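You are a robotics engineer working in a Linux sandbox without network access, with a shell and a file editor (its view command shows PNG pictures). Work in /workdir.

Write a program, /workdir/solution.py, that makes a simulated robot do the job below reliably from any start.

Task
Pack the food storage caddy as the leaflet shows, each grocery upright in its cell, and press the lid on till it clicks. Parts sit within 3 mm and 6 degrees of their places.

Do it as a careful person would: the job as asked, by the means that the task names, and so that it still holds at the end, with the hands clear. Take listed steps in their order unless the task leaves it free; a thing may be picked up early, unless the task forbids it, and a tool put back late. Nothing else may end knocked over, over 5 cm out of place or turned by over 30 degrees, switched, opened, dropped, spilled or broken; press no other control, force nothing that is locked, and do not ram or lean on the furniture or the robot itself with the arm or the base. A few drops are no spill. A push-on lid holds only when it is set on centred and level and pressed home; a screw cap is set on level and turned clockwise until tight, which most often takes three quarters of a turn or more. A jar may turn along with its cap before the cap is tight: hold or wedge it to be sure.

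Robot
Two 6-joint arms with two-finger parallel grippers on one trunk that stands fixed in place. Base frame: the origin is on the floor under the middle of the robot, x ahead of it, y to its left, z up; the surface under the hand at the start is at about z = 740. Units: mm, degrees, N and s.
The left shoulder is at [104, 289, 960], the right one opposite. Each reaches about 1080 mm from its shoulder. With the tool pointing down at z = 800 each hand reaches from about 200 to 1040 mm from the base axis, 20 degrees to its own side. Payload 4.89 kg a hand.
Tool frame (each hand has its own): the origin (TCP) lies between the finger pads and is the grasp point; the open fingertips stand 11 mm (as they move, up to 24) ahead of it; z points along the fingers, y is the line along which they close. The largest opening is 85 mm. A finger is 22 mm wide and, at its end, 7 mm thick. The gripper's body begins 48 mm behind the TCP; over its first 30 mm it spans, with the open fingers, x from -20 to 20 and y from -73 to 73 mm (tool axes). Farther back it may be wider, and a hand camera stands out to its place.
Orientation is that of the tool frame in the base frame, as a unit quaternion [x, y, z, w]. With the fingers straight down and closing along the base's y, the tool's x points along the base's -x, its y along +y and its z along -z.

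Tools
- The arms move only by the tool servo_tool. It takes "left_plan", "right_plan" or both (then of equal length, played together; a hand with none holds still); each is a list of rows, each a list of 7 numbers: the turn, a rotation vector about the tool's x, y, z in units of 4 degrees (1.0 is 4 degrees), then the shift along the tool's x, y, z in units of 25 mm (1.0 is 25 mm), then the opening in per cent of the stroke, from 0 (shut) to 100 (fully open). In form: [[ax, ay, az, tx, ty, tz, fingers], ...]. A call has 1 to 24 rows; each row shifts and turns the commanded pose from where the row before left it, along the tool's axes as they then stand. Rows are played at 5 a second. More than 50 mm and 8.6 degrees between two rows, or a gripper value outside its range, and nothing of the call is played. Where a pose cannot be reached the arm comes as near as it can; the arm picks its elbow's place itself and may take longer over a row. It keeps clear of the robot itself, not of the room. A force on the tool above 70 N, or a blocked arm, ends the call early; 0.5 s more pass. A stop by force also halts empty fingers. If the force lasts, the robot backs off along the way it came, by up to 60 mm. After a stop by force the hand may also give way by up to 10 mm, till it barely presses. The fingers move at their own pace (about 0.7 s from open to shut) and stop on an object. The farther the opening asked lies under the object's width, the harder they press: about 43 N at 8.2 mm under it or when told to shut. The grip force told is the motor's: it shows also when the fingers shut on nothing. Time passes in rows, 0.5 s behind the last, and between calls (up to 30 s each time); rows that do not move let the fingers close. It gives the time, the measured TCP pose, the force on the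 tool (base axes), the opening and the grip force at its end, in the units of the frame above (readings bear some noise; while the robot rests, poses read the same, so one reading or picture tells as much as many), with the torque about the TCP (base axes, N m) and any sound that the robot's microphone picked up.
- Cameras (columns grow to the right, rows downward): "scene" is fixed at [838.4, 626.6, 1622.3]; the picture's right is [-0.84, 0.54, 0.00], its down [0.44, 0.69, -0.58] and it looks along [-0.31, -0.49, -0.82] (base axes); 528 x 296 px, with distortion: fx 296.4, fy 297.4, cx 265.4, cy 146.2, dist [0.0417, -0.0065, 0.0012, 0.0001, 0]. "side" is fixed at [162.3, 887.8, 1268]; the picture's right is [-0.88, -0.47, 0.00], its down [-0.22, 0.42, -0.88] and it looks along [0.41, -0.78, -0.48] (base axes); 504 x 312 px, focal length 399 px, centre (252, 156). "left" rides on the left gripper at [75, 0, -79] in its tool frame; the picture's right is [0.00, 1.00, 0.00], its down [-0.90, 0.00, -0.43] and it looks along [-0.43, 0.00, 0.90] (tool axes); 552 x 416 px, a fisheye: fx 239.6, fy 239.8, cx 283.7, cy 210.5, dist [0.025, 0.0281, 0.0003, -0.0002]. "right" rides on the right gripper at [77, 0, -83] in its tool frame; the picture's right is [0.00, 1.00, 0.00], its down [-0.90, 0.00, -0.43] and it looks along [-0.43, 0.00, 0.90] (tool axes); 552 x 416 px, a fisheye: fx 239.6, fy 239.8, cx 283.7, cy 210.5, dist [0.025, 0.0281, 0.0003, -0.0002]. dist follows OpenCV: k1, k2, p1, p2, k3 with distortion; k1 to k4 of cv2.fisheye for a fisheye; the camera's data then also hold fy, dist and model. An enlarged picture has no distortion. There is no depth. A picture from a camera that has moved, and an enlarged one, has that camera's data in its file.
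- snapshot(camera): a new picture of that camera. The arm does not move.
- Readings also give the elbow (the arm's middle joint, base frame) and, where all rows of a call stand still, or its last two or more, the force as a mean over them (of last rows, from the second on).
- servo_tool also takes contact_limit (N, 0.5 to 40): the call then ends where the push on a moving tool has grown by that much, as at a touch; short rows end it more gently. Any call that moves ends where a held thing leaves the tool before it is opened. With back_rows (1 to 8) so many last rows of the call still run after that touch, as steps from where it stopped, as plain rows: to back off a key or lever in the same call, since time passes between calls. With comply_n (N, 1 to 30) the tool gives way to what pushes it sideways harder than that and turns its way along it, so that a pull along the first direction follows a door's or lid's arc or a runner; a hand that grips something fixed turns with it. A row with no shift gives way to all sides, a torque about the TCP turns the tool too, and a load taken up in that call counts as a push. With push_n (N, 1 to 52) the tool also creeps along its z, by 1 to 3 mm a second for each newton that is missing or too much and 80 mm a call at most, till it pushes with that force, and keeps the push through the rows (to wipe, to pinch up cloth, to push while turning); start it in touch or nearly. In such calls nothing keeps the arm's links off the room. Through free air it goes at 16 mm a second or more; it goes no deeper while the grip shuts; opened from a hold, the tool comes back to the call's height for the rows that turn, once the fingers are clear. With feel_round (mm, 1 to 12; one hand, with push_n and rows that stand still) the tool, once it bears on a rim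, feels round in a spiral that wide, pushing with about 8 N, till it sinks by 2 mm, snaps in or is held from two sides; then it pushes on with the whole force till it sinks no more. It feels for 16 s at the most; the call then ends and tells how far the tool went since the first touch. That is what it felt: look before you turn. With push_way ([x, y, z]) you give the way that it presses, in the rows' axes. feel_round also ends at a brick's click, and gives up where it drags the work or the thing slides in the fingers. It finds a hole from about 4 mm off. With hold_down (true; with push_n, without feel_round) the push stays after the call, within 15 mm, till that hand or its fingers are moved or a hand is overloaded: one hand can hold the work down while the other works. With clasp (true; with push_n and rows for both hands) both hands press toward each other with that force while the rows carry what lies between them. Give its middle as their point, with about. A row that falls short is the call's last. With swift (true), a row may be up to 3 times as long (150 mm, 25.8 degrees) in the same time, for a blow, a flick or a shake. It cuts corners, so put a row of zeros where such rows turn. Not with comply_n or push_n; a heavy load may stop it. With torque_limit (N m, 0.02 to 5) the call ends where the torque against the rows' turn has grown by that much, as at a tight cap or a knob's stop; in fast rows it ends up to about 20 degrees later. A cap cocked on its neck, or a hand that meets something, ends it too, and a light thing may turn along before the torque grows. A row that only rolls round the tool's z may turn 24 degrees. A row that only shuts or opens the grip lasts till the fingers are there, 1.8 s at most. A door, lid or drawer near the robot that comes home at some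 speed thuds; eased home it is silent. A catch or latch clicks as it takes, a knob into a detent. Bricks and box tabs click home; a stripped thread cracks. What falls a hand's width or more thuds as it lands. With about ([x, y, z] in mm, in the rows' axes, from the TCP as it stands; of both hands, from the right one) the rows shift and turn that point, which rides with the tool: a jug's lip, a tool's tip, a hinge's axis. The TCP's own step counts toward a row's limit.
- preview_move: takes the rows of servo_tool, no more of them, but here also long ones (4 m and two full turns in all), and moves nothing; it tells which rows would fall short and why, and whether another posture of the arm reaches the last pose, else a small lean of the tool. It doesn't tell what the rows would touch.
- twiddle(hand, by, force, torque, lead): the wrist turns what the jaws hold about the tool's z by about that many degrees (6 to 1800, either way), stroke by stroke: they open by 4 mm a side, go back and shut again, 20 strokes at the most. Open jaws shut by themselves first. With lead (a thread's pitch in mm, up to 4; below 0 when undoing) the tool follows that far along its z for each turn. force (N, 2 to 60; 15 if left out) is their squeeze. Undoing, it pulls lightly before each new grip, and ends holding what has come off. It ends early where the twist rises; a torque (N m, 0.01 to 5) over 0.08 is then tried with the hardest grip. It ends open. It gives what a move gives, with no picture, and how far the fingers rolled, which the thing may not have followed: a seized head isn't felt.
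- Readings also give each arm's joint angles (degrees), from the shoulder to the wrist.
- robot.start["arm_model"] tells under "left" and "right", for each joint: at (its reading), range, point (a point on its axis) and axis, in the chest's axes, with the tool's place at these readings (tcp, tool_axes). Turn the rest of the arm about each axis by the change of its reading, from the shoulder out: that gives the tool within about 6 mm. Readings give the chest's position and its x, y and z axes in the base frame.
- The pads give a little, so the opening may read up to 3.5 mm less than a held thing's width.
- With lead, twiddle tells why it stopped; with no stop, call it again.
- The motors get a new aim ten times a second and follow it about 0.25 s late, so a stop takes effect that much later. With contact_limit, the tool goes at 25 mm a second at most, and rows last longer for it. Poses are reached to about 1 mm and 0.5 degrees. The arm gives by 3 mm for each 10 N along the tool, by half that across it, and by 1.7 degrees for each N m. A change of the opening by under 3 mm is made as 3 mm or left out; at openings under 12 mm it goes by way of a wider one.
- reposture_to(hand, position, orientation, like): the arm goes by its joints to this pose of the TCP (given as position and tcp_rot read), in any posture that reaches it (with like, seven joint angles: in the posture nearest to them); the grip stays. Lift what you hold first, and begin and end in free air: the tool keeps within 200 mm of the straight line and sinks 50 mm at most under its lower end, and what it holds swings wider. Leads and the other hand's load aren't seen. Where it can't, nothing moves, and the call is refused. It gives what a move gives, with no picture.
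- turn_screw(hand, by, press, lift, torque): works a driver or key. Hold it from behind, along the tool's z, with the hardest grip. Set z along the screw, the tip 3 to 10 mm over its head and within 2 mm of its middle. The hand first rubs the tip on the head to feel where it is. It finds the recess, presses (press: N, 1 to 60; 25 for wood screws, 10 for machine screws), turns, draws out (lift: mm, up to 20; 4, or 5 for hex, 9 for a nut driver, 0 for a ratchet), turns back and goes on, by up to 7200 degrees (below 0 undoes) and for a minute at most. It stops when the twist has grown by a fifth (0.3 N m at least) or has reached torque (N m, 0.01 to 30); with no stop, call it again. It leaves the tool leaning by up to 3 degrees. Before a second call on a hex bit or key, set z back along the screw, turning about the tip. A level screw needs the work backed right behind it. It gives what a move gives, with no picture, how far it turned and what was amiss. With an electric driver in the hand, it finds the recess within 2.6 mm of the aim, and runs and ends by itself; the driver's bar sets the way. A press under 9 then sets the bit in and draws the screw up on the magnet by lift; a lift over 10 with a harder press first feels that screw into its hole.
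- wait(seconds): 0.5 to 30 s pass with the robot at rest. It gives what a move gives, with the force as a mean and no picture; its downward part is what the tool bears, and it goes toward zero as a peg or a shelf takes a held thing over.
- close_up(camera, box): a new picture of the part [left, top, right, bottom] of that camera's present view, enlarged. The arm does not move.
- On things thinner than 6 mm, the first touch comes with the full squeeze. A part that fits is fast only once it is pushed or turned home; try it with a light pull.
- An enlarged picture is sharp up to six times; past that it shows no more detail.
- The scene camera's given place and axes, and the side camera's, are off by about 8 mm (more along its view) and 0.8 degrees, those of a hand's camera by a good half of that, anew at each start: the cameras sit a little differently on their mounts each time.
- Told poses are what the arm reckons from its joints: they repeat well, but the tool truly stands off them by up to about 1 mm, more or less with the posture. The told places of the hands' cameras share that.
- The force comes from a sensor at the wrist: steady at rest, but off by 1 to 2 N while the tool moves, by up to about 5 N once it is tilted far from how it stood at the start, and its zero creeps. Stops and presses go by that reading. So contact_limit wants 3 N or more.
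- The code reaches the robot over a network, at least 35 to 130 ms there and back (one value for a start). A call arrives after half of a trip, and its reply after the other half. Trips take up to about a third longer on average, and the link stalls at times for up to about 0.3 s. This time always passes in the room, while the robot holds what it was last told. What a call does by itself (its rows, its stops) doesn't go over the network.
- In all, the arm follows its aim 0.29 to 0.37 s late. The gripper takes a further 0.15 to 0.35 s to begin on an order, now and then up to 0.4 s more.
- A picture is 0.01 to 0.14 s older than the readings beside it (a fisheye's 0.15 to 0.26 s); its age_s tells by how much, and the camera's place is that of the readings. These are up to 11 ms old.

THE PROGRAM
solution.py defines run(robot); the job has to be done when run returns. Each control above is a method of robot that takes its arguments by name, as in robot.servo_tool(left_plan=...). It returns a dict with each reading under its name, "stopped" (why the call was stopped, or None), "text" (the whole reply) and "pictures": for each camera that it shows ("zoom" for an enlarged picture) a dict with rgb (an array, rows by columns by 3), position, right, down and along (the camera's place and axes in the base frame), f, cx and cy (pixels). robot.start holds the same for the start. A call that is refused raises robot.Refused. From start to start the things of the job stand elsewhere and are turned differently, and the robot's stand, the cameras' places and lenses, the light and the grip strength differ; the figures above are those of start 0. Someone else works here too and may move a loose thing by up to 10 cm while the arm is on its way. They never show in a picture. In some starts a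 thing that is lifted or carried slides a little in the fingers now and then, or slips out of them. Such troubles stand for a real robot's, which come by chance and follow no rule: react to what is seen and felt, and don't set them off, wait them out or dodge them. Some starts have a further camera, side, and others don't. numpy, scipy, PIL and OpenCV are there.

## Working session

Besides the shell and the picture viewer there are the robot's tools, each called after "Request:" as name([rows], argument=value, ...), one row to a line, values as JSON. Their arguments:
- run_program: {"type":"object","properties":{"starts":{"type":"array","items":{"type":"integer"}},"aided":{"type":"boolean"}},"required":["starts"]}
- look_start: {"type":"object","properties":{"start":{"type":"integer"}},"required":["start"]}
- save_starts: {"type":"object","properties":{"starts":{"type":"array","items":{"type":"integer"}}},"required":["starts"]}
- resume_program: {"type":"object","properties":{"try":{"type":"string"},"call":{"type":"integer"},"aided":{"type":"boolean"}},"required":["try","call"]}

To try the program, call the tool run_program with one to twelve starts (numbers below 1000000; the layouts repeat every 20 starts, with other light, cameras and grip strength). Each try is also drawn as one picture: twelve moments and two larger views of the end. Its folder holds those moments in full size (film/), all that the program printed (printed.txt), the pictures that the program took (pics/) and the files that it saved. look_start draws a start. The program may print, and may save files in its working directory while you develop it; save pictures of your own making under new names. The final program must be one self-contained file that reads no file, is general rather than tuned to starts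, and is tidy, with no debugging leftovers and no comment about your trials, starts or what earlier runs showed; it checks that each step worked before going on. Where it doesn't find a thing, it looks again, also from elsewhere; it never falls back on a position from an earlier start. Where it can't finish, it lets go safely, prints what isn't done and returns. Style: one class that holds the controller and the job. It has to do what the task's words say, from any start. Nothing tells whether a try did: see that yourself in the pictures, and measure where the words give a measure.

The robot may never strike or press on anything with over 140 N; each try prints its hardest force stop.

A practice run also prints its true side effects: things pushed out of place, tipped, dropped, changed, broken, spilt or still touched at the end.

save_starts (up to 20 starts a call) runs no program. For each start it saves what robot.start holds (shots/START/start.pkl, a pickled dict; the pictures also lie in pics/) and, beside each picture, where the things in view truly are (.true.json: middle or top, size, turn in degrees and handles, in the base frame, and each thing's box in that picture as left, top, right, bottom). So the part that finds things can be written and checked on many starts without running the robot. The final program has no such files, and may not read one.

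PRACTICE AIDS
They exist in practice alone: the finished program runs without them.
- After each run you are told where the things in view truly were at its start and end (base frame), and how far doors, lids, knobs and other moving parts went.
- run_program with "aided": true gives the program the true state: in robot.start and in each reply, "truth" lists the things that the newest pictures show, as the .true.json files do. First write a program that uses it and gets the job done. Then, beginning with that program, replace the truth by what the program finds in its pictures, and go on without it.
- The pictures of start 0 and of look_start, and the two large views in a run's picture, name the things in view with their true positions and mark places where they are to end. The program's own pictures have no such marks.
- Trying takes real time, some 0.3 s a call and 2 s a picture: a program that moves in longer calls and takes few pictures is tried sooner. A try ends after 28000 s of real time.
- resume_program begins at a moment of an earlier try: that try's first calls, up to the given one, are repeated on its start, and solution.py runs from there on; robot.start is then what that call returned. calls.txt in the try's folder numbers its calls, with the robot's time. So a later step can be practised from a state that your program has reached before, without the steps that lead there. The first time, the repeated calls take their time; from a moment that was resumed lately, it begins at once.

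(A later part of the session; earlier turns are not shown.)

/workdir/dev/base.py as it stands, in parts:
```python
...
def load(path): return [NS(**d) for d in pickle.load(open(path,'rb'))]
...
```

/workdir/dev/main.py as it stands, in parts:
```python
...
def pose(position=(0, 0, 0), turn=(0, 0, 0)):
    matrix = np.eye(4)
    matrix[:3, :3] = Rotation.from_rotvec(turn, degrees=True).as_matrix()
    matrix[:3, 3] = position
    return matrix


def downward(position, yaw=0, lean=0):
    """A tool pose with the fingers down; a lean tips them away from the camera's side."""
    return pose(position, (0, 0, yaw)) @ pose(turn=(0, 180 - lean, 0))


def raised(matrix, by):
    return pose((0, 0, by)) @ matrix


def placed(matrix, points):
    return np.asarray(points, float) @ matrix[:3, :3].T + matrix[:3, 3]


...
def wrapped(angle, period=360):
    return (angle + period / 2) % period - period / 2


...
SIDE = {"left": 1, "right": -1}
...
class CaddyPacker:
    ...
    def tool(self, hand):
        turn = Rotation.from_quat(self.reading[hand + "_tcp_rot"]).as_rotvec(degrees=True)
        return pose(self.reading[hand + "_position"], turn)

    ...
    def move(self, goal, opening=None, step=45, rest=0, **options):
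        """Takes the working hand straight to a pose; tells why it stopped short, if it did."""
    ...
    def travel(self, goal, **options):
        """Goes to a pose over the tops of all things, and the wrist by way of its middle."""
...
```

Request:
run_program(starts=[1,5], aided=true)

```text
start 1: the program ran to its end; ended at 378 s after 252 calls; force stops 0; side effects: none; picture: runs/012_start1/film.png
truly, at the start (base frame, mm): storage caddy middle [529.0, 31.0, 770.0], turned -27.0 degrees; long partition middle [775.0, 336.0, 780.0], turned -71.0 degrees; short partition middle [742.0, 325.0, 780.0], turned -71.0 degrees; short partition middle [709.0, 314.0, 780.0], turned -71.0 degrees; tomato paste can middle [782.0, -53.0, 783.0], turned -156.0 degrees; tomato paste can middle [805.0, -177.0, 783.0], turned 112.0 degrees; saltine stack middle [595.0, -171.0, 783.0], turned -94.0 degrees; saltine stack middle [711.0, 91.0, 783.0], turned -174.0 degrees; salsa jar middle [902.0, -237.0, 780.0], turned 114.0 degrees; salsa jar middle [549.0, -250.0, 780.0], turned -13.0 degrees; caddy lid middle [476.0, 326.0, 777.0], turned -27.0 degrees; medium sauce bottle middle [605.0, 493.0, 799.0], turned -115.0 degrees; price ticket middle [532.0, 497.0, 770.0], turned -90.0 degrees; hot sauce bottle middle [687.0, 493.0, 799.0], turned -105.0 degrees; partition block middle [741.0, 325.0, 748.0], turned -71.0 degrees; mild sauce bottle middle [605.0, 575.0, 799.0], turned -55.0 degrees
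truly, at the end (base frame, mm): storage caddy middle [529.0, 31.0, 770.0], turned -27.0 degrees; long partition middle [530.0, 31.0, 779.0], turned -27.0 degrees; short partition middle [742.0, 325.0, 780.0], turned -71.0 degrees; short partition middle [406.0, -181.0, 741.0], turned -36.0 degrees; tomato paste can middle [782.0, -53.0, 783.0], turned -156.0 degrees; tomato paste can middle [805.0, -177.0, 783.0], turned 112.0 degrees; saltine stack middle [595.0, -171.0, 783.0], turned -94.0 degrees; saltine stack middle [711.0, 91.0, 783.0], turned -174.0 degrees; salsa jar middle [902.0, -237.0, 780.0], turned 114.0 degrees; salsa jar middle [549.0, -250.0, 780.0], turned -13.0 degrees; caddy lid middle [476.0, 326.0, 777.0], turned -27.0 degrees; price ticket middle [532.0, 575.0, 770.0], turned -90.0 degrees; price ticket middle [532.0, 497.0, 770.0], turned -90.0 degrees; mild sauce bottle middle [605.0, 575.0, 799.0], turned -55.0 degrees; price ticket middle [532.0, 653.0, 770.0], turned -90.0 degrees; medium sauce bottle middle [605.0, 493.0, 799.0], turned -115.0 degrees
truly, parts that move: yellow mailer left outer wall turns from 90 (shut) to 0 (open) degrees: 0 at the start, 0 to 0 on the way, 0 at the end; yellow mailer left wall top turns from 90 (shut) to 0 (open) degrees: 0 at the start, 0 to 0 on the way, 0 at the end; yellow mailer left back ear turns from 90 (shut) to 0 (open) degrees: 0 at the start, 0 to 0 on the way, 0 at the end; yellow mailer left inner wall turns from 90 (shut) to 0 (open) degrees: 0 at the start, 0 to 0 on the way, 0 at the end; yellow mailer left front ear turns from 90 (shut) to 0 (open) degrees: -0 at the start, -0 to -0 on the way, -0 at the end
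Looking for the short partition.
Setback: the left hand was stopped: out of reach.
Looking for the short partition.
Setback: the left hand was stopped: out of reach.
Looking for the short partition.
Setback: the left hand was stopped: out of reach.
Looking for the short partition.
Setback: the left hand was stopped: out of reach.
Looking for the short partition.
Setback: the left hand was stopped: out of reach.
Looking for the short partition.
Setback: the left hand was stopped: out of reach.
Looking for the short partition.
Setback: the left hand was stopped: out of reach.
Looking for the short partition.
Setback: the left hand was stopped: out of reach.
Looking for the short partition.
Setback: the left hand was stopped: out of reach.
Looking for the short partition.
Setback: the left hand was stopped: out of reach.
Looking for the short partition.
Setback: the left hand was stopped: out of reach.
Looking for the short partition.
Setback: the left hand was stopped: out of reach.
Stopped: the short partition could not be put in its place. Not done: short partition, short partition, saltine stack, saltine stack, can, can, jar, jar, lid.

start 5: the program ran to its end; ended at 833 s after 492 calls; force stops 0; side effects: none; picture: runs/012_start5/film.png
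truly, at the start (base frame, mm): storage caddy middle [528.0, -1.0, 770.0], turned 95.0 degrees; long partition middle [738.0, 246.0, 780.0], turned -91.0 degrees; short partition middle [703.0, 246.0, 780.0], turned -91.0 degrees; short partition middle [668.0, 247.0, 780.0], turned -91.0 degrees; tomato paste can middle [742.0, -282.0, 783.0], turned 79.0 degrees; tomato paste can middle [638.0, -202.0, 783.0], turned -156.0 degrees; saltine stack middle [396.0, -294.0, 783.0], turned -87.0 degrees; saltine stack middle [787.0, -155.0, 783.0], turned -50.0 degrees; salsa jar middle [739.0, -23.0, 780.0], turned 23.0 degrees; salsa jar middle [553.0, -310.0, 780.0], turned 82.0 degrees; caddy lid middle [500.0, 262.0, 777.0], turned -71.0 degrees; partition block middle [702.0, 246.0, 748.0], turned -91.0 degrees; hot sauce bottle middle [687.0, 443.0, 799.0], turned -105.0 degrees; medium sauce bottle middle [605.0, 443.0, 799.0], turned -115.0 degrees; mild sauce bottle middle [769.0, 443.0, 799.0], turned -80.0 degrees; price ticket middle [532.0, 447.0, 770.0], turned -90.0 degrees
truly, at the end (base frame, mm): storage caddy middle [528.0, -1.0, 770.0], turned 95.0 degrees; long partition middle [527.0, -1.0, 779.0], turned -85.0 degrees; short partition middle [419.0, -185.0, 741.0], turned -154.0 degrees; short partition middle [669.0, 247.0, 780.0], turned -91.0 degrees; tomato paste can middle [742.0, -282.0, 783.0], turned 79.0 degrees; tomato paste can middle [638.0, -202.0, 783.0], turned -156.0 degrees; saltine stack middle [396.0, -294.0, 783.0], turned -87.0 degrees; saltine stack middle [787.0, -155.0, 783.0], turned -50.0 degrees; salsa jar middle [739.0, -23.0, 780.0], turned 23.0 degrees; salsa jar middle [553.0, -310.0, 780.0], turned 82.0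 degrees; caddy lid middle [500.0, 262.0, 777.0], turned -71.0 degrees; price ticket middle [532.0, 525.0, 770.0], turned -90.0 degrees; price ticket middle [532.0, 603.0, 770.0], turned -90.0 degrees; mild sauce bottle middle [605.0, 525.0, 799.0], turned -55.0 degrees; hot sauce bottle middle [605.0, 607.0, 799.0], turned -45.0 degrees; price ticket middle [532.0, 447.0, 770.0], turned -90.0 degrees
truly, parts that move: yellow mailer left wall top turns from 90 (shut) to 0 (open) degrees: 0 at the start, 0 to 0 on the way, 0 at the end; yellow mailer left inner wall turns from 90 (shut) to 0 (open) degrees: 0 at the start, 0 to 0 on the way, 0 at the end; yellow mailer left outer wall turns from 90 (shut) to 0 (open) degrees: 0 at the start, 0 to 0 on the way, 0 at the end; yellow mailer left back ear turns from 90 (shut) to 0 (open) degrees: 0 at the start, 0 to 0 on the way, 0 at the end; yellow mailer left front ear turns from 90 (shut) to 0 (open) degrees: -0 at the start, -0 to -0 on the way, -0 at the end
Setback: the long partition slipped out of the fingers.
Looking for the long partition.
Looking for the short partition.
Setback: the short partition was not caught by the fingers.
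Looking for the short partition.
Setback: the short partition was not caught by the fingers.
Looking for the short partition.
Setback: the short partition was not caught by the fingers.
Looking for the short partition.
Setback: the short partition was not caught by the fingers.
Looking for the short partition.
Setback: the short partition was not caught by the fingers.
Looking for the short partition.
Setback: the right hand was stopped: stopped in row 4 (right hand): the held thing left the tool; the commanded pose is now the measured one.
Setback: the short partition was not caught by the fingers.
Looking for the short partition.
Setback: the short partition was not caught by the fingers.
Looking for the short partition.
Setback: the right hand was stopped: stopped in row 1 (right hand): the held thing left the tool; the commanded pose is now the measured one.
Setback: the short partition was not caught by the fingers.
Looking for the short partition.
Setback: the right hand was stopped: stopped in row 1 (right hand): the held thing left the tool; the commanded pose is now the measured one.
Setback: the short partition was not caught by the fingers.
Stopped: the short partition could not be put in its place. Not done: short partition, short partition, saltine stack, saltine stack, can, can, jar, jar, lid.
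```

```bash
cd /workdir; grep -A7 DROP runs/012_start1/log.txt | cut -c1-420; echo; grep -E "LOCATE|RETRIEVE|SEARCHED" runs/012_start5/log.txt | cut -c1-200 | head -14;  grep -A7 "RETRIEVE short" runs/012_start5/log.txt | cut -c1-260 | sed -n '1,8p;46,63p'
```

```text
[93] DROP short partition
[93] SEARCH short partition [ 377.19 -221.62  775.07]
[94]   mv l [ 417.5 -165.6  910. ] yaw -35.7  e [1.2 0.5 0.6] [-0.2 -0.4  0.1] F [-2.3, -0.5, -3.5] w 85.1 0.1 t 162.3 
[95]   mv l [ 351.1 -207.1 1064.2] yaw -0.0 {'opening': 85.3} e [1.3 0.5 0.9] [ 0.2 -0.3 -0. ] F [-0.4, 0.1, -0.3] w 85.1 0.1 t 164.7 
[97]   mv l [ 383.1 -196.   978. ] yaw -70.0 {'opening': 85.3} e [ 0.8 -1.   1.2] [-0.1  0.1 -0. ] F [0.2, -0.7, 0.8] w 85.1 0.0 t 167.9 
[99]   mv l [ 428.5 -236.2  933.2] yaw -35.0 {'opening': 85.3} e [ 0.3 -0.3  1.1] [-0.3 -0.1 -0.1] F [-0.2, 0.3, 0.7] w 85.1 0.1 t 170.3 
[101]   mv l [ 476.9 -207.2  960.7] yaw -0.0 {'opening': 85.3} e [1.  0.5 0.5] [-0.1 -0.2 -0.1] F [-1.7, -0.2, -2.0] w 85.1 0.0 t 172.6 
[103]   mv l [ 428.5 -178.4  933.2] yaw 35.0 {'opening': 85.3} e [0.2 0.7 0.1] [-0.  0.  0.] F [-1.0, -0.4, -1.7] w 85.1 0.0 t 175.0 

[77]  LOCATE 0 long partition 0.60 [739. 246. 776.] tilt 4 err [-0. -0.  4.] true tilt 4
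[91]  LOCATE 1 long partition 0.58 [739. 245. 777.] tilt 4 err [-0.  1.  3.] true tilt 4
[91] SEARCHED long partition fallen [739. 245. 777.] tilt 4 err [-0.  1.  3.] true tilt 4
[91]  RETRIEVE long partition cost 1.0 left tilt 4 roll -87 grip [ 0.  0. 79.] [ 0.  0. -1.] gape 23 room 16.7
[145]  LOCATE 2 short partition 0.46 [ 402. -159.  742.] tilt 90 err [ 1. -1. -0.] true tilt 90
[159]  LOCATE 3 short partition 0.49 [ 402. -159.  742.] tilt 90 err [ 1. -1. -1.] true tilt 90
[159] SEARCHED short partition fallen [ 402. -159.  742.] tilt 90 err [ 1. -1. -1.] true tilt 90
[159]  RETRIEVE short partition cost 10.2 right tilt 0 roll 15 grip [ 50. -21.  25.] [ 0.  1. -0.] gape 60 room 3.6
[184]  LOCATE 4 short partition 0.43 [ 403. -161.  742.] tilt 90 err [ 1. -0. -1.] true tilt 90
[198]  LOCATE 5 short partition 0.43 [ 403. -161.  742.] tilt 90 err [ 1. -0. -1.] true tilt 90
[198] SEARCHED short partition fallen [ 403. -161.  742.] tilt 90 err [ 1. -0. -1.] true tilt 90
[198]  RETRIEVE short partition cost 14.0 right tilt 0 roll 15 grip [ 50. -21.  25.] [-0.  1.  0.] gape 60 room 3.8
[221]  LOCATE 6 short partition 0.43 [ 405. -164.  742.] tilt 89 err [ 2.  0. -1.] true tilt 90
[236]  LOCATE 7 short partition 0.42 [ 405. -164.  742.] tilt 90 err [ 2. -0. -1.] true tilt 90
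[159]  RETRIEVE short partition cost 10.2 right tilt 0 roll 15 grip [ 50. -21.  25.] [ 0.  1. -0.] gape 60 room 3.6
[160]   mv l [ 450.  560. 1100.] yaw -0.0 {'opening': 85.3} e [-4.1 -0.1  1.2] [0.3 0.1 0.3] F [0.6, 0.1, -0.4] w 84.8 0.1 t 261.8 
[161]   mv l [ 450.  560. 1100.] yaw -0.0 {'opening': 85.3} e [ 0.3 -0.2  0.2] [-0.   0.5 -0.1] F [0.5, 0.4, -0.3] w 84.8 0.0 t 262.8 
[162]   mv r [ 449.3 -139.2  910. ] yaw 34.4  e [-0.7  0.9 -0.3] [-0.2 -0.1 -0. ] F [-0.2, -0.3, 0.1] w 85.2 0.0 t 265.8 
[163]   mv r [ 449.3 -139.2  832.4] yaw 34.4 {'opening': 60} e [-1.   0.6 -0.3] [-0.2 -0.1 -0. ] F [-0.5, 0.8, 0.6] w 60.0 0.0 t 267.6 
[164]   mv r [ 449.3 -139.2  768.4] yaw 34.4 {'contact_limit': 5} e [-0.9  0.7 -0.1] [-0.2 -0.1 -0. ] F [-0.1, 0.3, 0.5] w 60.0 0.1 t 271.5 
[165]   mv r [ 449.3 -139.2  757.4] yaw 34.4 {'contact_limit': 4} e [-1.1  0.8 -0.9] [-0.2 -0.1 -0. ] F [-0.4, -0.2, 0.9] w 60.4 0.1 t 274.4 STOP stopped in row 10 (right hand): the force on the tool changed by as much as was asked; the commanded pose now lies
[165]    TEXT stopped in row 10 (right hand): the force on the tool changed by as much as was asked; the commanded pose now lies on the row's line, as far along as the tool got
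[350]  RETRIEVE short partition cost 17.8 right tilt 0 roll 12 grip [ 50. -21.  25.] [-0.  1.  0.] gape 60 room 3.9
[351]   mv r [ 460.2 -158.5  910. ] yaw 29.1  e [-0.3  0.3  1.3] [0.3 0.2 0. ] F [-0.9, -0.1, 0.1] w 85.2 0.1 t 581.3 
[352]   mv r [ 460.2 -158.5  832.6] yaw 29.1 {'opening': 60} e [ 0.2 -0.5  0.9] [0.3 0.1 0.1] F [-0.3, -0.2, 0.5] w 60.4 0.0 t 583.0 
[353]   mv r [ 460.2 -158.5  768.6] yaw 29.1 {'contact_limit': 5} e [-0.  -0.4  1. ] [0.3 0.1 0. ] F [-0.5, -0.1, 0.4] w 60.4 0.1 t 586.9 
[354]   mv r [ 460.2 -158.5  757.6] yaw 29.1 {'contact_limit': 4} e [-0.2 -0.6 -0.6] [0.2 0.2 0. ] F [-0.8, 0.0, 1.1] w 60.4 0.1 t 589.7 STOP stopped in row 10 (right hand): the force on the tool changed by as much as was asked; the commanded pose now lies on 
[354]    TEXT stopped in row 10 (right hand): the force on the tool changed by as much as was asked; the commanded pose now lies on the row's line, as far along as the tool got
[355]   mv r [ 460.7 -158.9  758.2] yaw 29.1 {'opening': 41} e [-0.5  2.4 -5.9] [ 0.4 -0.   0. ] F [-4.8, 5.9, 15.8] w 42.0 16.7 t 592.3 
[356]    MOVED short partition [ 417. -180.  743.] yaw -152.0 tilt 87 nearest before 7 tool at [ 460.  -156.5  764.1]
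--
[357]  RETRIEVE short partition cost 21.8 right tilt 0 roll 12 grip [ 50. -21.  25.] [-0.  1.  0.] gape 60 room 3.9
[358]   mv r [ 460.2 -158.5  832.6] yaw 29.1 {'opening': 60} e [ 0.1 -0.1  0.2] [-0.2 -0.2  0.1] F [-0.2, 0.3, 0.0] w 60.4 0.0 t 596.7 
[359]   mv r [ 460.2 -158.5  768.6] yaw 29.1 {'contact_limit': 5} e [-0.4 -0.3 -0.2] [-0.2 -0.2  0.1] F [-0.1, 0.1, 0.2] w 60.0 0.1 t 600.6 
[360]   mv r [ 460.2 -158.5  757.6] yaw 29.1 {'contact_limit': 4} e [-0.5 -0.1 -3.7] [-0.1 -0.1  0.1] F [0.0, 0.2, 1.2] w 60.4 0.2 t 603.3 STOP stopped in row 10 (right hand): the force on the tool changed by as much as was asked; the commanded pose now lies o
[360]    TEXT stopped in row 10 (right hand): the force on the tool changed by as much as was asked; the commanded pose now lies on the row's line, as far along as the tool got
[361]   mv r [ 460.7 -158.4  761.3] yaw 29.0 {'opening': 41} e [-0.4 -0.5 -2.4] [ 0.4 -0.  -0.1] F [0.3, -0.9, 7.8] w 41.6 1.7 t 605.2 
[362]   mv r [ 460.7 -158.4  761.3] yaw 29.0 {'opening': 60} e [-0.3 -0.6 -2.8] [ 0.6 -0.1 -0.1] F [-0.3, 0.5, -0.1] w 60.4 0.1 t 607.8 
[363]    MOVED short partition [ 416. -178.  750.] yaw -152.0 tilt 74 nearest before 7 tool at [ 461.3 -158.8  764.1]
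--
```

```bash
cd /workdir; grep -A10 "RETRIEVE short" runs/012_start5/log.txt | grep -E "opening': 41|contact_limit': 4|MOVED|RETR" | cut -c1-190; grep -m2 -B1 -A1 "STOP out" runs/012_start1/log.txt | cut -c1-600; cd dev; python - <<'E'
import pickle,numpy as np
D=pickle.load(open('/workdir/runs/012_start5/fits.pkl','rb'))
for c,h,held,rd,t in D['trace']:
    if c in (164,165,166,167,354,355,356): print(c,rd['right_position'],rd['right_gripper_width'],rd['right_ft_force'],[(x['centre'],x.get('tilt'),x.get('size')) for x in t if x['name']=='short partition'])
E
```

```text
[159]  RETRIEVE short partition cost 10.2 right tilt 0 roll 15 grip [ 50. -21.  25.] [ 0.  1. -0.] gape 60 room 3.6
[165]   mv r [ 449.3 -139.2  757.4] yaw 34.4 {'contact_limit': 4} e [-1.1  0.8 -0.9] [-0.2 -0.1 -0. ] F [-0.4, -0.2, 0.9] w 60.4 0.1 t 274.4 STOP stopped in row 10 (right hand): the force on
[166]   mv r [ 449.8 -137.9  758.3] yaw 34.4 {'opening': 41} e [-0.9  1.  -4.8] [0.5 0.  0.1] F [-1.5, 2.1, 12.9] w 44.8 17.6 t 277.2 
[167]   mv r [ 449.8 -137.9  758.3] yaw 34.4 {'opening': 41} e [-0.7  0.3 -4.5] [ 0.4 -0.  -0. ] F [-2.7, 3.3, 23.1] w 44.8 18.3 t 278.8 
[198]  RETRIEVE short partition cost 14.0 right tilt 0 roll 15 grip [ 50. -21.  25.] [-0.  1.  0.] gape 60 room 3.8
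[202]   mv r [ 449.7 -141.1  757.5] yaw 33.9 {'contact_limit': 4} e [ 0.1 -1.2 -0.6] [-0.  0. -0.] F [0.2, 0.6, 0.7] w 60.0 0.0 t 336.7 STOP stopped in row 10 (right hand): the force on the 
[203]   mv r [ 450.3 -142.1  758.1] yaw 34.0 {'opening': 41} e [-0.4  0.7 -5.2] [ 0.4 -0.   0. ] F [-2.3, 2.9, 13.9] w 44.8 18.2 t 338.7 
[204]   mv r [ 450.3 -142.1  758.1] yaw 34.0 {'opening': 41} e [-0.6  0.5 -5. ] [ 0.5 -0.1  0.1] F [-3.6, 4.5, 26.0] w 44.8 18.0 t 340.2 
[205]    MOVED short partition [ 407. -164.  741.] yaw -147.0 tilt 90 nearest before 6 tool at [ 450.5 -141.4  763.1]
[236]  RETRIEVE short partition cost 18.3 right tilt 0 roll 14 grip [ 50. -21.  25.] [0. 1. 0.] gape 60 room 3.6
[240]   mv r [ 452.7 -145.6  757.3] yaw 32.4 {'contact_limit': 4} e [ 0.8  1.1 -1.1] [-0.3  0.2  0.2] F [-0.6, 0.2, 1.4] w 60.4 0.0 t 399.7 STOP stopped in row 10 (right hand): the force on 
[241]   mv r [ 451.4 -145.1  758.4] yaw 32.3 {'opening': 41} e [-0.3  0.7 -4.7] [ 0.4 -0.   0. ] F [-2.2, 3.2, 14.1] w 45.2 18.5 t 401.6 
[242]   mv r [ 451.4 -145.1  758.4] yaw 32.3 {'opening': 41} e [-0.4  0.6 -4.5] [ 0.7 -0.   0.1] F [-4.9, 2.5, 24.8] w 45.2 19.2 t 403.2 
[243]    MOVED short partition [ 409. -169.  741.] yaw -149.0 tilt 90 nearest before 5 tool at [ 451.5 -144.4  762.9]
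[273]  RETRIEVE short partition cost 18.2 right tilt 0 roll 14 grip [ 50. -21.  25.] [ 0.  1. -0.] gape 60 room 3.6
[278]   mv r [ 455.6 -150.7  757.4] yaw 31.7 {'contact_limit': 4} e [-0.9  0.  -0.9] [ 0.1 -0.2 -0.1] F [-0.8, -0.3, 2.2] w 60.4 0.3 t 462.6 
[279]   mv r [ 455.6 -150.7  757.4] yaw 31.7 {'opening': 41} e [-2.1  1.  -5.5] [0.6 0.  0.1] F [-2.7, 3.0, 13.6] w 44.4 19.6 t 465.4 
[280]   mv r [ 455.6 -150.7  757.4] yaw 31.7 {'opening': 41} e [-1.9  0.1 -5.4] [ 0.6 -0.3  0.1] F [-2.6, 5.5, 27.8] w 44.4 20.0 t 467.0 
[312]  RETRIEVE short partition cost 18.2 right tilt 0 roll 13 grip [ 50. -20.  25.] [-0.    1.    0.02] gape 60 room 3.7
[316]   mv r [ 457.6 -153.8  757.4] yaw 30.3 {'contact_limit': 4} e [-0.7  0.3 -0.8] [ 0.1  0.1 -0. ] F [-0.3, -0.8, 2.8] w 60.4 0.5 t 526.9 
[317]   mv r [ 457.6 -153.8  757.4] yaw 30.3 {'opening': 41} e [-1.4  2.1 -5.4] [ 0.7  0.1 -0. ] F [-4.2, 4.9, 14.9] w 45.2 22.6 t 528.8 
[318]   mv r [ 457.6 -153.8  757.4] yaw 30.3 {'opening': 41} e [-1.2  1.3 -5.7] [ 0.1 -0.1  0.1] F [-5.5, 10.9, 28.9] w 44.8 21.6 t 530.4 
[319]    MOVED short partition [ 413. -175.  741.] yaw -151.0 tilt 90 nearest before 7 tool at [ 458.  -152.1  763.1]
[350]  RETRIEVE short partition cost 17.8 right tilt 0 roll 12 grip [ 50. -21.  25.] [-0.  1.  0.] gape 60 room 3.9
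[354]   mv r [ 460.2 -158.5  757.6] yaw 29.1 {'contact_limit': 4} e [-0.2 -0.6 -0.6] [0.2 0.2 0. ] F [-0.8, 0.0, 1.1] w 60.4 0.1 t 589.7 STOP stopped in row 10 (right hand): the force on the
[355]   mv r [ 460.7 -158.9  758.2] yaw 29.1 {'opening': 41} e [-0.5  2.4 -5.9] [ 0.4 -0.   0. ] F [-4.8, 5.9, 15.8] w 42.0 16.7 t 592.3 
[356]    MOVED short partition [ 417. -180.  743.] yaw -152.0 tilt 87 nearest before 7 tool at [ 460.  -156.5  764.1]
[356]   mv r [ 460.7 -158.9  758.2] yaw 29.1 {'opening': 41} e [-0.5 -1.  -6.3] [ 0.  -0.1  0.1] F [-2.5, 1.6, 9.0] w 38.0 4.1 t 594.2 STOP stopped in row 4 (right hand): the held thing left
[357]  RETRIEVE short partition cost 21.8 right tilt 0 roll 12 grip [ 50. -21.  25.] [-0.  1.  0.] gape 60 room 3.9
[360]   mv r [ 460.2 -158.5  757.6] yaw 29.1 {'contact_limit': 4} e [-0.5 -0.1 -3.7] [-0.1 -0.1  0.1] F [0.0, 0.2, 1.2] w 60.4 0.2 t 603.3 STOP stopped in row 10 (right hand): the force on t
[361]   mv r [ 460.7 -158.4  761.3] yaw 29.0 {'opening': 41} e [-0.4 -0.5 -2.4] [ 0.4 -0.  -0.1] F [0.3, -0.9, 7.8] w 41.6 1.7 t 605.2 
[363]    MOVED short partition [ 416. -178.  750.] yaw -152.0 tilt 74 nearest before 7 tool at [ 461.3 -158.8  764.1]
[393]  RETRIEVE short partition cost 21.8 right tilt 0 roll 12 grip [ 50. -19.  26.] [-0.    1.   -0.07] gape 60 room 4.6
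[398]   mv r [ 461.6 -161.6  758.3] yaw 28.1 {'contact_limit': 4} e [-0.7  0.7 -0.2] [-0.  -0.4 -0.1] F [-0.4, 0.1, 0.4] w 60.4 0.0 t 665.5 
[399]   mv r [ 461.6 -161.6  758.3] yaw 28.1 {'opening': 41} e [-1.9  1.3 -4.8] [ 0.6 -0.3  0.1] F [-3.4, 4.6, 13.0] w 44.8 18.4 t 667.6 
[400]   mv r [ 461.6 -161.6  758.3] yaw 28.1 {'opening': 41} e [-1.6  0.9 -5.1] [ 0.2 -0.3 -0.1] F [-0.7, 8.5, 23.7] w 44.8 18.4 t 669.1 
[431]  RETRIEVE short partition cost 22.3 right tilt 0 roll 11 grip [ 50. -21.  25.] [0.   1.   0.01] gape 60 room 3.6
[435]   mv r [ 463.9 -164.7  757.3] yaw 27.3 {'contact_limit': 4} e [ 0.1 -1.5 -0.8] [-0.1  0.1  0. ] F [0.0, 0.0, 0.8] w 60.4 0.0 t 727.0 STOP stopped in row 10 (right hand): the force on t
[436]   mv r [ 464.4 -166.1  758.1] yaw 27.3 {'opening': 41} e [-0.1  2.3 -6.9] [ 0.8 -0.3 -0.1] F [-4.0, 6.0, 18.5] w 36.0 17.0 t 729.8 
[437]   mv r [ 464.4 -166.1  758.1] yaw 27.3 {'opening': 41} e [-0.1 -0.  -6.2] [ 1.   0.1 -0.1] F [-1.8, 1.3, 8.0] w 37.6 3.3 t 730.7 STOP stopped in row 1 (right hand): the held thing left
[438]  RETRIEVE short partition cost 26.3 right tilt 0 roll 11 grip [ 50. -21.  25.] [0.   1.   0.01] gape 60 room 3.6
[441]   mv r [ 463.9 -164.7  757.3] yaw 27.3 {'contact_limit': 4} e [-0.5  0.1 -3.5] [ 0.4 -0.  -0.2] F [0.2, -0.2, 0.9] w 59.6 0.3 t 740.0 STOP stopped in row 10 (right hand): the force on 
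[442]   mv r [ 464.2 -164.4  760.8] yaw 27.5 {'opening': 41} e [-0.1 -0.3 -3.3] [ 0.1 -0.2  0. ] F [0.6, -1.7, 8.0] w 41.6 3.7 t 742.2 
[443]   mv r [ 464.2 -164.4  760.8] yaw 27.5 {'opening': 41} e [-0.3  0.8 -1.8] [ 0.  -0.1  0.3] F [-3.0, 1.8, 15.4] w 43.6 7.2 t 744.4 
[476]  RETRIEVE short partition cost 30.1 right tilt 0 roll 12 grip [ 50. -21.  25.] [-0.  1.  0.] gape 60 room 3.7
[480]   mv r [ 465.5 -168.1  757.5] yaw 27.2 {'contact_limit': 4} e [ 0.3 -0.4 -0.7] [-0.   0.  -0.1] F [-0.7, -0.5, 2.6] w 60.4 0.5 t 806.6 
[481]   mv r [ 465.5 -168.1  757.5] yaw 27.2 {'opening': 41} e [-0.4  0.5 -6.4] [ 0.7 -0.1 -0. ] F [-2.5, 2.4, 15.9] w 38.4 0.0 t 809.3 
[482]   mv r [ 465.5 -168.1  757.5] yaw 27.2 {'opening': 41} e [-0.6 -1.1 -5.5] [ 0.9 -0.  -0. ] F [-1.2, 0.9, 4.9] w 41.6 1.2 t 810.3 STOP stopped in row 1 (right hand): the held thing left
[483]  RETRIEVE short partition cost 34.1 right tilt 0 roll 12 grip [ 50. -21.  25.] [-0.  1.  0.] gape 60 room 3.7
[486]    MOVED short partition [ 421. -188.  747.] yaw -154.0 tilt 79 nearest before 7 tool at [ 465.9 -168.4  766.9]
[486]   mv r [ 465.5 -168.1  757.5] yaw 27.2 {'contact_limit': 4} e [-0.4 -1.2 -1.8] [ 0.1  0.  -0. ] F [-0.3, -0.5, 1.7] w 60.0 1.0 t 820.7 STOP stopped in row 10 (right hand): the force on
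[487]    MOVED short partition [ 419. -185.  752.] yaw -153.0 tilt 72 nearest before 6 tool at [ 466.4 -169.   759.3]
[487]   mv r [ 466.4 -169.   759.3] yaw 27.2 {'opening': 41} e [-0.2  0.1 -3.8] [ 0.6 -0.1  0. ] F [0.1, -0.8, 11.2] w 44.0 17.1 t 822.8 
[488]   mv r [ 466.4 -169.   759.3] yaw 27.2 {'opening': 41} e [-0.4  0.1 -3.7] [ 0.4 -0.   0. ] F [-1.4, -1.2, 20.8] w 44.0 16.9 t 824.4 
[105]   mv l [ 383.1 -218.5  978. ] yaw 70.0 {'opening': 85.3} e [-0.1  1.   1.7] [ 0.5 -0.1 -0. ] F [0.4, 0.5, -0.1] w 85.1 0.1 t 177.4 
[107]   mv l [ 294.6 -207.2  959.5] yaw -0.0 {'opening': 85.3} e [-19.5  -2.3   3.7] [ -2.7   3.7 -15.9] F [1.5, -0.5, 1.5] w 85.1 0.0 t 180.2 STOP out of reach
[107]    TEXT left hand out of reach, approached as far as the arm can: row 9 (row 9: the arm would meet the other arm; short by 9.0 mm and 7.0 degrees)
--
[118]   mv l [ 383.1 -218.5  978. ] yaw 70.0 {'opening': 85.3} e [-0.3  0.2  0.7] [-0.  -0.2 -0. ] F [0.1, 0.1, -0.6] w 85.1 0.0 t 194.6 
[120]   mv l [ 294.6 -207.2  959.5] yaw -0.0 {'opening': 85.3} e [-19.1  -3.4   3.3] [ -2.7   4.  -15.3] F [1.5, -0.5, 1.2] w 85.1 0.0 t 197.4 STOP out of reach
[120]    TEXT left hand out of reach, approached as far as the arm can: row 9 (row 9: the arm would meet the other arm; short by 9.0 mm and 7.0 degrees)
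164 [449.7, -138.1, 768.5] 60.0 [-0.1, 0.3, 0.5] [([403.0, -160.0, 741.0], 90, [128.0, 3.0, 70.0]), ([669.0, 247.0, 780.0], 3, [128.0, 3.0, 70.0])]
165 [449.8, -137.9, 758.3] 60.4 [-0.4, -0.2, 0.9] [([403.0, -160.0, 741.0], 90, [128.0, 3.0, 70.0]), ([669.0, 247.0, 780.0], 3, [128.0, 3.0, 70.0])]
166 [450.0, -136.6, 763.1] 44.8 [-1.5, 2.1, 12.9] [([403.0, -159.0, 745.0], 84, [128.0, 3.0, 70.0]), ([669.0, 247.0, 780.0], 3, [128.0, 3.0, 70.0])]
167 [450.2, -137.3, 762.8] 44.8 [-2.7, 3.3, 23.1] [([404.0, -160.0, 745.0], 84, [128.0, 3.0, 70.0]), ([669.0, 247.0, 780.0], 3, [128.0, 3.0, 70.0])]
354 [460.7, -158.9, 758.2] 60.4 [-0.8, 0.0, 1.1] [([413.0, -175.0, 741.0], 90, [128.0, 3.0, 70.0]), ([669.0, 247.0, 780.0], 3, [128.0, 3.0, 70.0])]
355 [460.0, -156.5, 764.1] 42.0 [-4.8, 5.9, 15.8] [([414.0, -175.0, 744.0], 85, [128.0, 3.0, 70.0]), ([669.0, 247.0, 780.0], 3, [128.0, 3.0, 70.0])]
356 [461.6, -159.5, 764.5] 38.0 [-2.5, 1.6, 9.0] [([417.0, -180.0, 743.0], 87, [128.0, 3.0, 70.0]), ([669.0, 247.0, 780.0], 3, [128.0, 3.0, 70.0])]
```

```bash
cd /workdir/dev; cat > x_pinch.py <<'E'

def run(robot):
    import pickle
    s = CaddyPacker.__new__(CaddyPacker); s.reading = robot.start; s.hand = 'right'; s.held = None; s.heard = ''
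    s.robot = robot; s.aim = {h: s.tool(h) for h in SIDE}; s.opening = {'right': 60}
    def plate_():
        t = [t for t in s.reading['truth'] if t['name'] == 'short partition']
        return min(t, key=lambda t: norm(np.array(t['centre'][:2]) - (400, -160)))
    def z(): return round(s.tool('right')[2, 3] - 740, 1)
    def st(): d = s.reading; t = plate_(); return 'z %.1f w %.1f g %.0f Fz %.0f | %s %s' % (z(), d['right_gripper_width'], d['right_grasp_force'], d['right_ft_force'][2], t['centre'][2], t.get('tilt'))
    for gap in (70, 60, 54, 48, 42, 30):
        s.move(downward((500, -220, 790), 30), opening=gap, rest=4); s.move(downward((500, -220, 768), 30), step=5); s.move(downward((500, -220, 750), 30), step=0.8, contact_limit=4)
        print('tip', gap, z(), s.reading['right_gripper_width'], s.reading['right_ft_force'][2])
    s.move(downward((500, -220, 830), 30))
    t = plate_(); yaw0 = t['yaw']; off = (np.array([449.3, -139.2]) - t['centre'][:2])
    for gap, rise, ask in ((60, 2.5, 41), (60, 2.5, 0), (56, 1, 41), (56, 0, 44), (56, 2, 0), (60, 0, 0)):
        t = plate_(); d = np.radians(t['yaw'] - yaw0); o = np.array([[np.cos(d), -np.sin(d)], [np.sin(d), np.cos(d)]]) @ off
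        yaw = wrapped(t['yaw'], 180); xy = t['centre'][:2] + o
        s.move(downward((*xy, 800), yaw), opening=gap, rest=4); s.move(downward((*xy, 768), yaw), step=6); s.move(downward((*xy, 750), yaw), step=1, contact_limit=4)
        print('--', gap, rise, ask, 'touch', st()); a = downward((*xy, s.tool('right')[2, 3] + rise), yaw)
        s.move(a, opening=ask, rest=4); print(' shut', st())
        s.move(raised(a, 40), step=6, rest=2); print(' up  ', st())
        s.move(raised(a, 2), step=6); s.move(raised(a, 2), opening=64, rest=4); s.move(raised(a, 50))
E
cat main.py x_pinch.py > ../solution.py
```

```text
(no output)
```

Request:
resume_program(try="012_start5", call=163, aided=true)

```text
start 5: the program ran to its end; ended at 405 s after 67 calls; force stops 0; side effects: none; picture: runs/013_start5/film.png
truly, at the start (base frame, mm): storage caddy middle [528.0, -1.0, 770.0], turned 95.0 degrees; long partition middle [738.0, 246.0, 780.0], turned -91.0 degrees; short partition middle [703.0, 246.0, 780.0], turned -91.0 degrees; short partition middle [668.0, 247.0, 780.0], turned -91.0 degrees; tomato paste can middle [742.0, -282.0, 783.0], turned 79.0 degrees; tomato paste can middle [638.0, -202.0, 783.0], turned -156.0 degrees; saltine stack middle [396.0, -294.0, 783.0], turned -87.0 degrees; saltine stack middle [787.0, -155.0, 783.0], turned -50.0 degrees; salsa jar middle [739.0, -23.0, 780.0], turned 23.0 degrees; salsa jar middle [553.0, -310.0, 780.0], turned 82.0 degrees; caddy lid middle [500.0, 262.0, 777.0], turned -71.0 degrees; partition block middle [702.0, 246.0, 748.0], turned -91.0 degrees; hot sauce bottle middle [687.0, 443.0, 799.0], turned -105.0 degrees; medium sauce bottle middle [605.0, 443.0, 799.0],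 turned -115.0 degrees; mild sauce bottle middle [769.0, 443.0, 799.0], turned -80.0 degrees; price ticket middle [532.0, 447.0, 770.0], turned -90.0 degrees
truly, at the end (base frame, mm): storage caddy middle [528.0, -1.0, 770.0], turned 95.0 degrees; long partition middle [527.0, -1.0, 779.0], turned -85.0 degrees; short partition middle [444.0, -245.0, 741.0], turned -176.0 degrees; short partition middle [669.0, 247.0, 780.0], turned -91.0 degrees; tomato paste can middle [742.0, -282.0, 783.0], turned 79.0 degrees; tomato paste can middle [638.0, -202.0, 783.0], turned -156.0 degrees; saltine stack middle [398.0, -308.0, 783.0], turned -86.0 degrees; saltine stack middle [787.0, -155.0, 783.0], turned -50.0 degrees; salsa jar middle [739.0, -23.0, 780.0], turned 23.0 degrees; salsa jar middle [553.0, -310.0, 780.0], turned 82.0 degrees; caddy lid middle [500.0, 262.0, 777.0], turned -71.0 degrees; sardine tin middle [562.0, -435.0, 750.0], turned -2.0 degrees; yellow mailer left inner wall middle [414.0, -536.0, 741.0], turned to 0.0 degrees (shut 90.0, open 0.0); price ticket middle [532.0, 525.0, 770.0], turned -90.0 degrees; price ticket middle [532.0, 603.0, 770.0], turned -90.0 degrees; mild sauce bottle middle [605.0, 525.0, 799.0], turned -55.0 degrees
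truly, parts that move: yellow mailer left wall top turns from 90 (shut) to 0 (open) degrees: 0 at the start, 0 to 0 on the way, 0 at the end; yellow mailer left inner wall turns from 90 (shut) to 0 (open) degrees: 0 at the start, 0 to 0 on the way, 0 at the end; yellow mailer left outer wall turns from 90 (shut) to 0 (open) degrees: 0 at the start, 0 to 0 on the way, 0 at the end; yellow mailer left back ear turns from 90 (shut) to 0 (open) degrees: 0 at the start, 0 to 0 on the way, 0 at the end; yellow mailer left front ear turns from 90 (shut) to 0 (open) degrees: -0 at the start, -0 to -0 on the way, -0 at the end
tip 70 15.5 70.4 1.1
tip 60 18.2 60.4 1.1
tip 54 19.6 54.4 1.1
tip 48 20.6 48.4 0.7
tip 42 21.8 42.4 1.2
tip 30 22.9 30.4 0.7
-- 60 2.5 41 touch z 18.1 w 60.4 g 0 Fz 1 | 741.0 90
 shut z 24.6 w 39.6 g 9 Fz 10 | 744.0 86
 up   z 36.9 w 40.8 g 0 Fz -0 | 741.0 90
-- 60 2.5 0 touch z 18.4 w 60.0 g 0 Fz 1 | 741.0 90
 shut z 25.6 w 0.0 g 25 Fz 14 | 742.0 90
 up   z 41.5 w 0.0 g 26 Fz 0 | 741.0 90
-- 56 1 41 touch z 19.3 w 56.0 g 0 Fz 1 | 741.0 90
 shut z 23.9 w 41.6 g 0 Fz 3 | 742.0 90
 up   z 59.8 w 41.6 g 0 Fz -0 | 741.0 90
-- 56 0 44 touch z 19.0 w 56.4 g 0 Fz 1 | 741.0 90
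 shut z 23.4 w 44.0 g 1 Fz 5 | 742.0 90
 up   z 57.3 w 44.0 g 0 Fz -0 | 741.0 90
-- 56 2 0 touch z 19.2 w 56.0 g 0 Fz 1 | 741.0 90
 shut z 26.0 w 0.0 g 25 Fz 13 | 742.0 90
 up   z 39.0 w 0.0 g 28 Fz -0 | 741.0 90
-- 60 0 0 touch z 18.4 w 60.0 g 0 Fz 1 | 741.0 90
 shut z 25.7 w 0.0 g 25 Fz 19 | 742.0 90
 up   z 38.9 w 0.0 g 28 Fz -0 | 741.0 90
```

```bash
cd /workdir/dev; python - <<'E'
s=open('x_pinch.py').read()
a=s.index('    for gap in (70'); b=s.index('    t = plate_(); yaw0')
s=s[:a]+s[b:]
s=s.replace("'z %.1f w %.1f g %.0f Fz %.0f | %s %s' % (z(), d['right_gripper_width'], d['right_grasp_force'], d['right_ft_force'][2], t['centre'][2], t.get('tilt'))","'z %.1f w %.1f g %.0f Fz %.0f | %s %s' % (z(), d['right_gripper_width'], d['right_grasp_force'], d['right_ft_force'][2], placed(inv(s.tool('right')), t['centre']).round(0), t.get('tilt'))")
s=s.replace("((60, 2.5, 41), (60, 2.5, 0), (56, 1, 41), (56, 0, 44), (56, 2, 0), (60, 0, 0))","((60, 0, 48), (60, 0, 46), (60, -3, 48), (60, -3, 46), (60, -3, 44), (60, -6, 47), (60, 0, 41))")
open('x_pinch.py','w').write(s)
E
cat main.py x_pinch.py > ../solution.py
```

```text
(no output)
```

Request:
resume_program(try="012_start5", call=163, aided=true)

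```text
start 5: the program ran to its end; ended at 373 s after 56 calls; force stops 0; side effects: none; picture: runs/014_start5/film.png
truly, at the start (base frame, mm): storage caddy middle [528.0, -1.0, 770.0], turned 95.0 degrees; long partition middle [738.0, 246.0, 780.0], turned -91.0 degrees; short partition middle [703.0, 246.0, 780.0], turned -91.0 degrees; short partition middle [668.0, 247.0, 780.0], turned -91.0 degrees; tomato paste can middle [742.0, -282.0, 783.0], turned 79.0 degrees; tomato paste can middle [638.0, -202.0, 783.0], turned -156.0 degrees; saltine stack middle [396.0, -294.0, 783.0], turned -87.0 degrees; saltine stack middle [787.0, -155.0, 783.0], turned -50.0 degrees; salsa jar middle [739.0, -23.0, 780.0], turned 23.0 degrees; salsa jar middle [553.0, -310.0, 780.0], turned 82.0 degrees; caddy lid middle [500.0, 262.0, 777.0], turned -71.0 degrees; partition block middle [702.0, 246.0, 748.0], turned -91.0 degrees; hot sauce bottle middle [687.0, 443.0, 799.0], turned -105.0 degrees; medium sauce bottle middle [605.0, 443.0, 799.0], turned -115.0 degrees; mild sauce bottle middle [769.0, 443.0, 799.0], turned -80.0 degrees; price ticket middle [532.0, 447.0, 770.0], turned -90.0 degrees
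truly, at the end (base frame, mm): storage caddy middle [528.0, -1.0, 770.0], turned 95.0 degrees; long partition middle [527.0, -1.0, 779.0], turned -85.0 degrees; short partition middle [424.0, -189.0, 741.0], turned -152.0 degrees; short partition middle [669.0, 247.0, 780.0], turned -91.0 degrees; tomato paste can middle [742.0, -282.0, 783.0], turned 79.0 degrees; tomato paste can middle [638.0, -202.0, 783.0], turned -156.0 degrees; saltine stack middle [396.0, -294.0, 783.0], turned -87.0 degrees; saltine stack middle [787.0, -155.0, 783.0], turned -50.0 degrees; salsa jar middle [739.0, -23.0, 780.0], turned 23.0 degrees; salsa jar middle [553.0, -310.0, 780.0], turned 82.0 degrees; caddy lid middle [500.0, 262.0, 777.0], turned -71.0 degrees; sardine tin middle [562.0, -435.0, 750.0], turned -2.0 degrees; price ticket middle [532.0, 525.0, 770.0], turned -90.0 degrees; price ticket middle [532.0, 603.0, 770.0], turned -90.0 degrees; mild sauce bottle middle [605.0, 525.0, 799.0], turned -55.0 degrees; hot sauce bottle middle [605.0, 607.0, 799.0], turned -45.0 degrees
-- 60 0 48 touch z 18.2 w 60.4 g 0 Fz 1 | [49. 10. 17.] 90
 shut z 24.7 w 42.0 g 12 Fz 11 | [49.  6. 20.] 83
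 up   z 29.8 w 48.0 g 0 Fz -0 | [49.  9. 29.] 90
-- 60 0 46 touch z 18.2 w 60.0 g 0 Fz 1 | [50.  9. 17.] 90
 shut z 23.0 w 46.4 g 0 Fz 3 | [50.  4. 21.] 90
 up   z 57.5 w 46.4 g 0 Fz -0 | [49.  4. 57.] 90
-- 60 -3 48 touch z 18.6 w 60.0 g 0 Fz 1 | [50. 10. 17.] 90
 shut z 20.2 w 50.0 g 20 Fz 14 | [50. 10. 18.] 89
 up   z 32.7 w 49.6 g 1 Fz -0 | [49.  7. 32.] 90
-- 60 -3 46 touch z 18.2 w 60.4 g 0 Fz 1 | [50. 10. 17.] 90
 shut z 21.7 w 48.0 g 19 Fz 15 | [50.  9. 19.] 89
 up   z 37.7 w 46.4 g 0 Fz -0 | [50.  6. 37.] 90
-- 60 -3 44 touch z 18.4 w 59.6 g 0 Fz 1 | [50.  9. 17.] 90
 shut z 21.4 w 48.0 g 19 Fz 16 | [51. 10. 19.] 89
 up   z 33.6 w 43.6 g 0 Fz 0 | [50.  5. 33.] 90
-- 60 -6 47 touch z 18.3 w 60.0 g 0 Fz 1 | [50. 10. 18.] 90
 shut z 20.8 w 48.8 g 20 Fz 21 | [50. 10. 19.] 90
 up   z 33.7 w 47.2 g 0 Fz -0 | [50.  6. 33.] 90
-- 60 0 41 touch z 18.3 w 60.4 g 0 Fz 1 | [49.  9. 17.] 90
 shut z 23.4 w 42.8 g 0 Fz 9 | [50.  3. 21.] 90
 up   z 24.7 w 40.8 g 0 Fz 2 | [50.  2. 23.] 90
```

```bash
cd /workdir/dev; python - <<'E'
s=open('x_pinch.py').read()
a=s.index('    for gap, rise, ask')
s=s[:a]+'''    for name, x, flip, tip, gap, press, asks in (('flip', 50, 180, 0, 60, 0, (46,)), ('tilt+', 50, 0, 1.2, 60, 3, (46,)), ('tilt-', 50, 0, -1.2, 60, 3, (46,)), ('steps', 50, 0, 0, 64, 3, (58, 55, 52)),
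            ('steps', 50, 0, 0, 64, 3, (57, 54, 51)), ('near', 30, 0, 0, 60, 4, (49,)), ('tab', 0, 90, 0, 46, 3, (30,)), ('tab', 0, 90, 0, 46, 3, (24,))):
        t = plate_(); yaw = wrapped(t['yaw'], 180); f = pose((*t['centre'][:2], 0), (0, 0, yaw))
        xy = placed(f, (x, -10, 0) if x else (0, 29, 0))[:2]; yaw = wrapped(yaw - flip)
        at = lambda z: downward((*xy, z), yaw) @ pose(turn=(tip, 0, 0))
        s.travel(at(800), opening=gap, rest=4); s.move(at(768), step=6); s.move(at(750), step=1, contact_limit=4)
        print('--', name, 'touch', st()); a = at(s.tool('right')[2, 3] - press)
        for ask in asks: s.move(a, opening=ask, rest=4); print(' shut', ask, st())
        s.move(raised(a, 14), step=2, rest=2); print(' up  ', st())
        s.move(raised(a, 6), step=6); s.move(raised(a, 6), opening=64, rest=4); s.move(raised(a, 50))
'''
s=s.replace("s.robot = robot;","s.robot = SimpleNamespace(servo_tool=robot.servo_tool, start=pickle.load(open('/workdir/shots/5/start.pkl', 'rb')));")
open('x_pinch.py','w').write(s)
E
cat main.py x_pinch.py > ../solution.py
```

```text
(no output)
```

Request:
resume_program(try="012_start5", call=163, aided=true)

```text
start 5: the program ran to its end; ended at 425 s after 78 calls; force stops 0; side effects: none; picture: runs/015_start5/film.png
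truly, at the start (base frame, mm): storage caddy middle [528.0, -1.0, 770.0], turned 95.0 degrees; long partition middle [738.0, 246.0, 780.0], turned -91.0 degrees; short partition middle [703.0, 246.0, 780.0], turned -91.0 degrees; short partition middle [668.0, 247.0, 780.0], turned -91.0 degrees; tomato paste can middle [742.0, -282.0, 783.0], turned 79.0 degrees; tomato paste can middle [638.0, -202.0, 783.0], turned -156.0 degrees; saltine stack middle [396.0, -294.0, 783.0], turned -87.0 degrees; saltine stack middle [787.0, -155.0, 783.0], turned -50.0 degrees; salsa jar middle [739.0, -23.0, 780.0], turned 23.0 degrees; salsa jar middle [553.0, -310.0, 780.0], turned 82.0 degrees; caddy lid middle [500.0, 262.0, 777.0], turned -71.0 degrees; partition block middle [702.0, 246.0, 748.0], turned -91.0 degrees; hot sauce bottle middle [687.0, 443.0, 799.0], turned -105.0 degrees; medium sauce bottle middle [605.0, 443.0, 799.0], turned -115.0 degrees; mild sauce bottle middle [769.0, 443.0, 799.0], turned -80.0 degrees; price ticket middle [532.0, 447.0, 770.0], turned -90.0 degrees
truly, at the end (base frame, mm): storage caddy middle [528.0, -1.0, 770.0], turned 95.0 degrees; long partition middle [527.0, -1.0, 779.0], turned -85.0 degrees; short partition middle [413.0, -173.0, 741.0], turned -150.0 degrees; short partition middle [669.0, 247.0, 780.0], turned -91.0 degrees; tomato paste can middle [742.0, -282.0, 783.0], turned 79.0 degrees; tomato paste can middle [638.0, -202.0, 783.0], turned -156.0 degrees; saltine stack middle [396.0, -294.0, 783.0], turned -87.0 degrees; saltine stack middle [787.0, -155.0, 783.0], turned -50.0 degrees; salsa jar middle [739.0, -23.0, 780.0], turned 23.0 degrees; salsa jar middle [553.0, -310.0, 780.0], turned 82.0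 degrees; caddy lid middle [500.0, 262.0, 777.0], turned -71.0 degrees; sardine tin middle [562.0, -435.0, 750.0], turned -2.0 degrees; price ticket middle [532.0, 525.0, 770.0], turned -90.0 degrees; price ticket middle [532.0, 603.0, 770.0], turned -90.0 degrees; mild sauce bottle middle [605.0, 525.0, 799.0], turned -55.0 degrees; hot sauce bottle middle [605.0, 607.0, 799.0], turned -45.0 degrees
-- flip touch z 18.4 w 60.4 g 0 Fz 1 | [-49. -10.  18.] 90
 shut 46 z 22.6 w 46.4 g 0 Fz 2 | [-50.  -7.  21.] 90
 up   z 31.4 w 46.0 g 0 Fz 0 | [-48.  -5.  31.] 90
-- tilt+ touch z 18.9 w 60.4 g 0 Fz 1 | [50. 10. 18.] 90
 shut 46 z 21.7 w 46.8 g 17 Fz 16 | [51.  8. 19.] 90
 up   z 23.3 w 45.6 g 0 Fz 1 | [51.  8. 22.] 90
-- tilt- touch z 18.9 w 59.6 g 0 Fz 1 | [50. 10. 18.] 90
 shut 46 z 22.2 w 48.0 g 18 Fz 17 | [51. 10. 19.] 88
 up   z 24.7 w 45.6 g 0 Fz 1 | [49.  7. 23.] 90
-- steps touch z 17.4 w 63.6 g 0 Fz 1 | [50. 10. 17.] 90
 shut 58 z 19.4 w 54.8 g 4 Fz 12 | [51. 10. 18.] 90
 shut 55 z 19.5 w 53.6 g 9 Fz 26 | [51. 10. 18.] 90
 shut 52 z 19.8 w 53.2 g 20 Fz 40 | [51. 10. 19.] 90
 up   z 20.1 w 50.4 g 7 Fz 19 | [50. 10. 19.] 90
-- steps touch z 17.1 w 64.4 g 0 Fz 0 | [50. 10. 16.] 90
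 shut 57 z 19.3 w 55.2 g 5 Fz 13 | [50. 10. 18.] 90
 shut 54 z 19.5 w 53.6 g 8 Fz 29 | [50. 10. 18.] 90
 shut 51 z 16.0 w 63.6 g 19 Fz 38 | [50.  9.  7.] 76
 up   z 20.1 w 51.2 g 1 Fz 5 | [50.  9. 19.] 89
-- near touch z 18.4 w 60.0 g 0 Fz 1 | [30. 10. 17.] 90
 shut 49 z 24.5 w 42.0 g 9 Fz 10 | [31.  6. 16.] 77
 up   z 24.3 w 49.6 g 0 Fz -0 | [30.  9. 23.] 90
-- tab touch z 21.2 w 46.0 g 0 Fz 1 | [-29.   0.  20.] 90
 shut 30 z 22.6 w 34.4 g 20 Fz 11 | [-29.   0.  21.] 90
 up   z 27.5 w 34.4 g 20 Fz -1 | [-29.   1.  21.] 90
-- tab touch z 21.1 w 46.0 g 0 Fz 1 | [-28.   0.  20.] 90
 shut 24 z 22.7 w 34.4 g 31 Fz 13 | [-29.   0.  21.] 90
 up   z 27.0 w 34.4 g 31 Fz -0 | [-29.   0.  21.] 90
```

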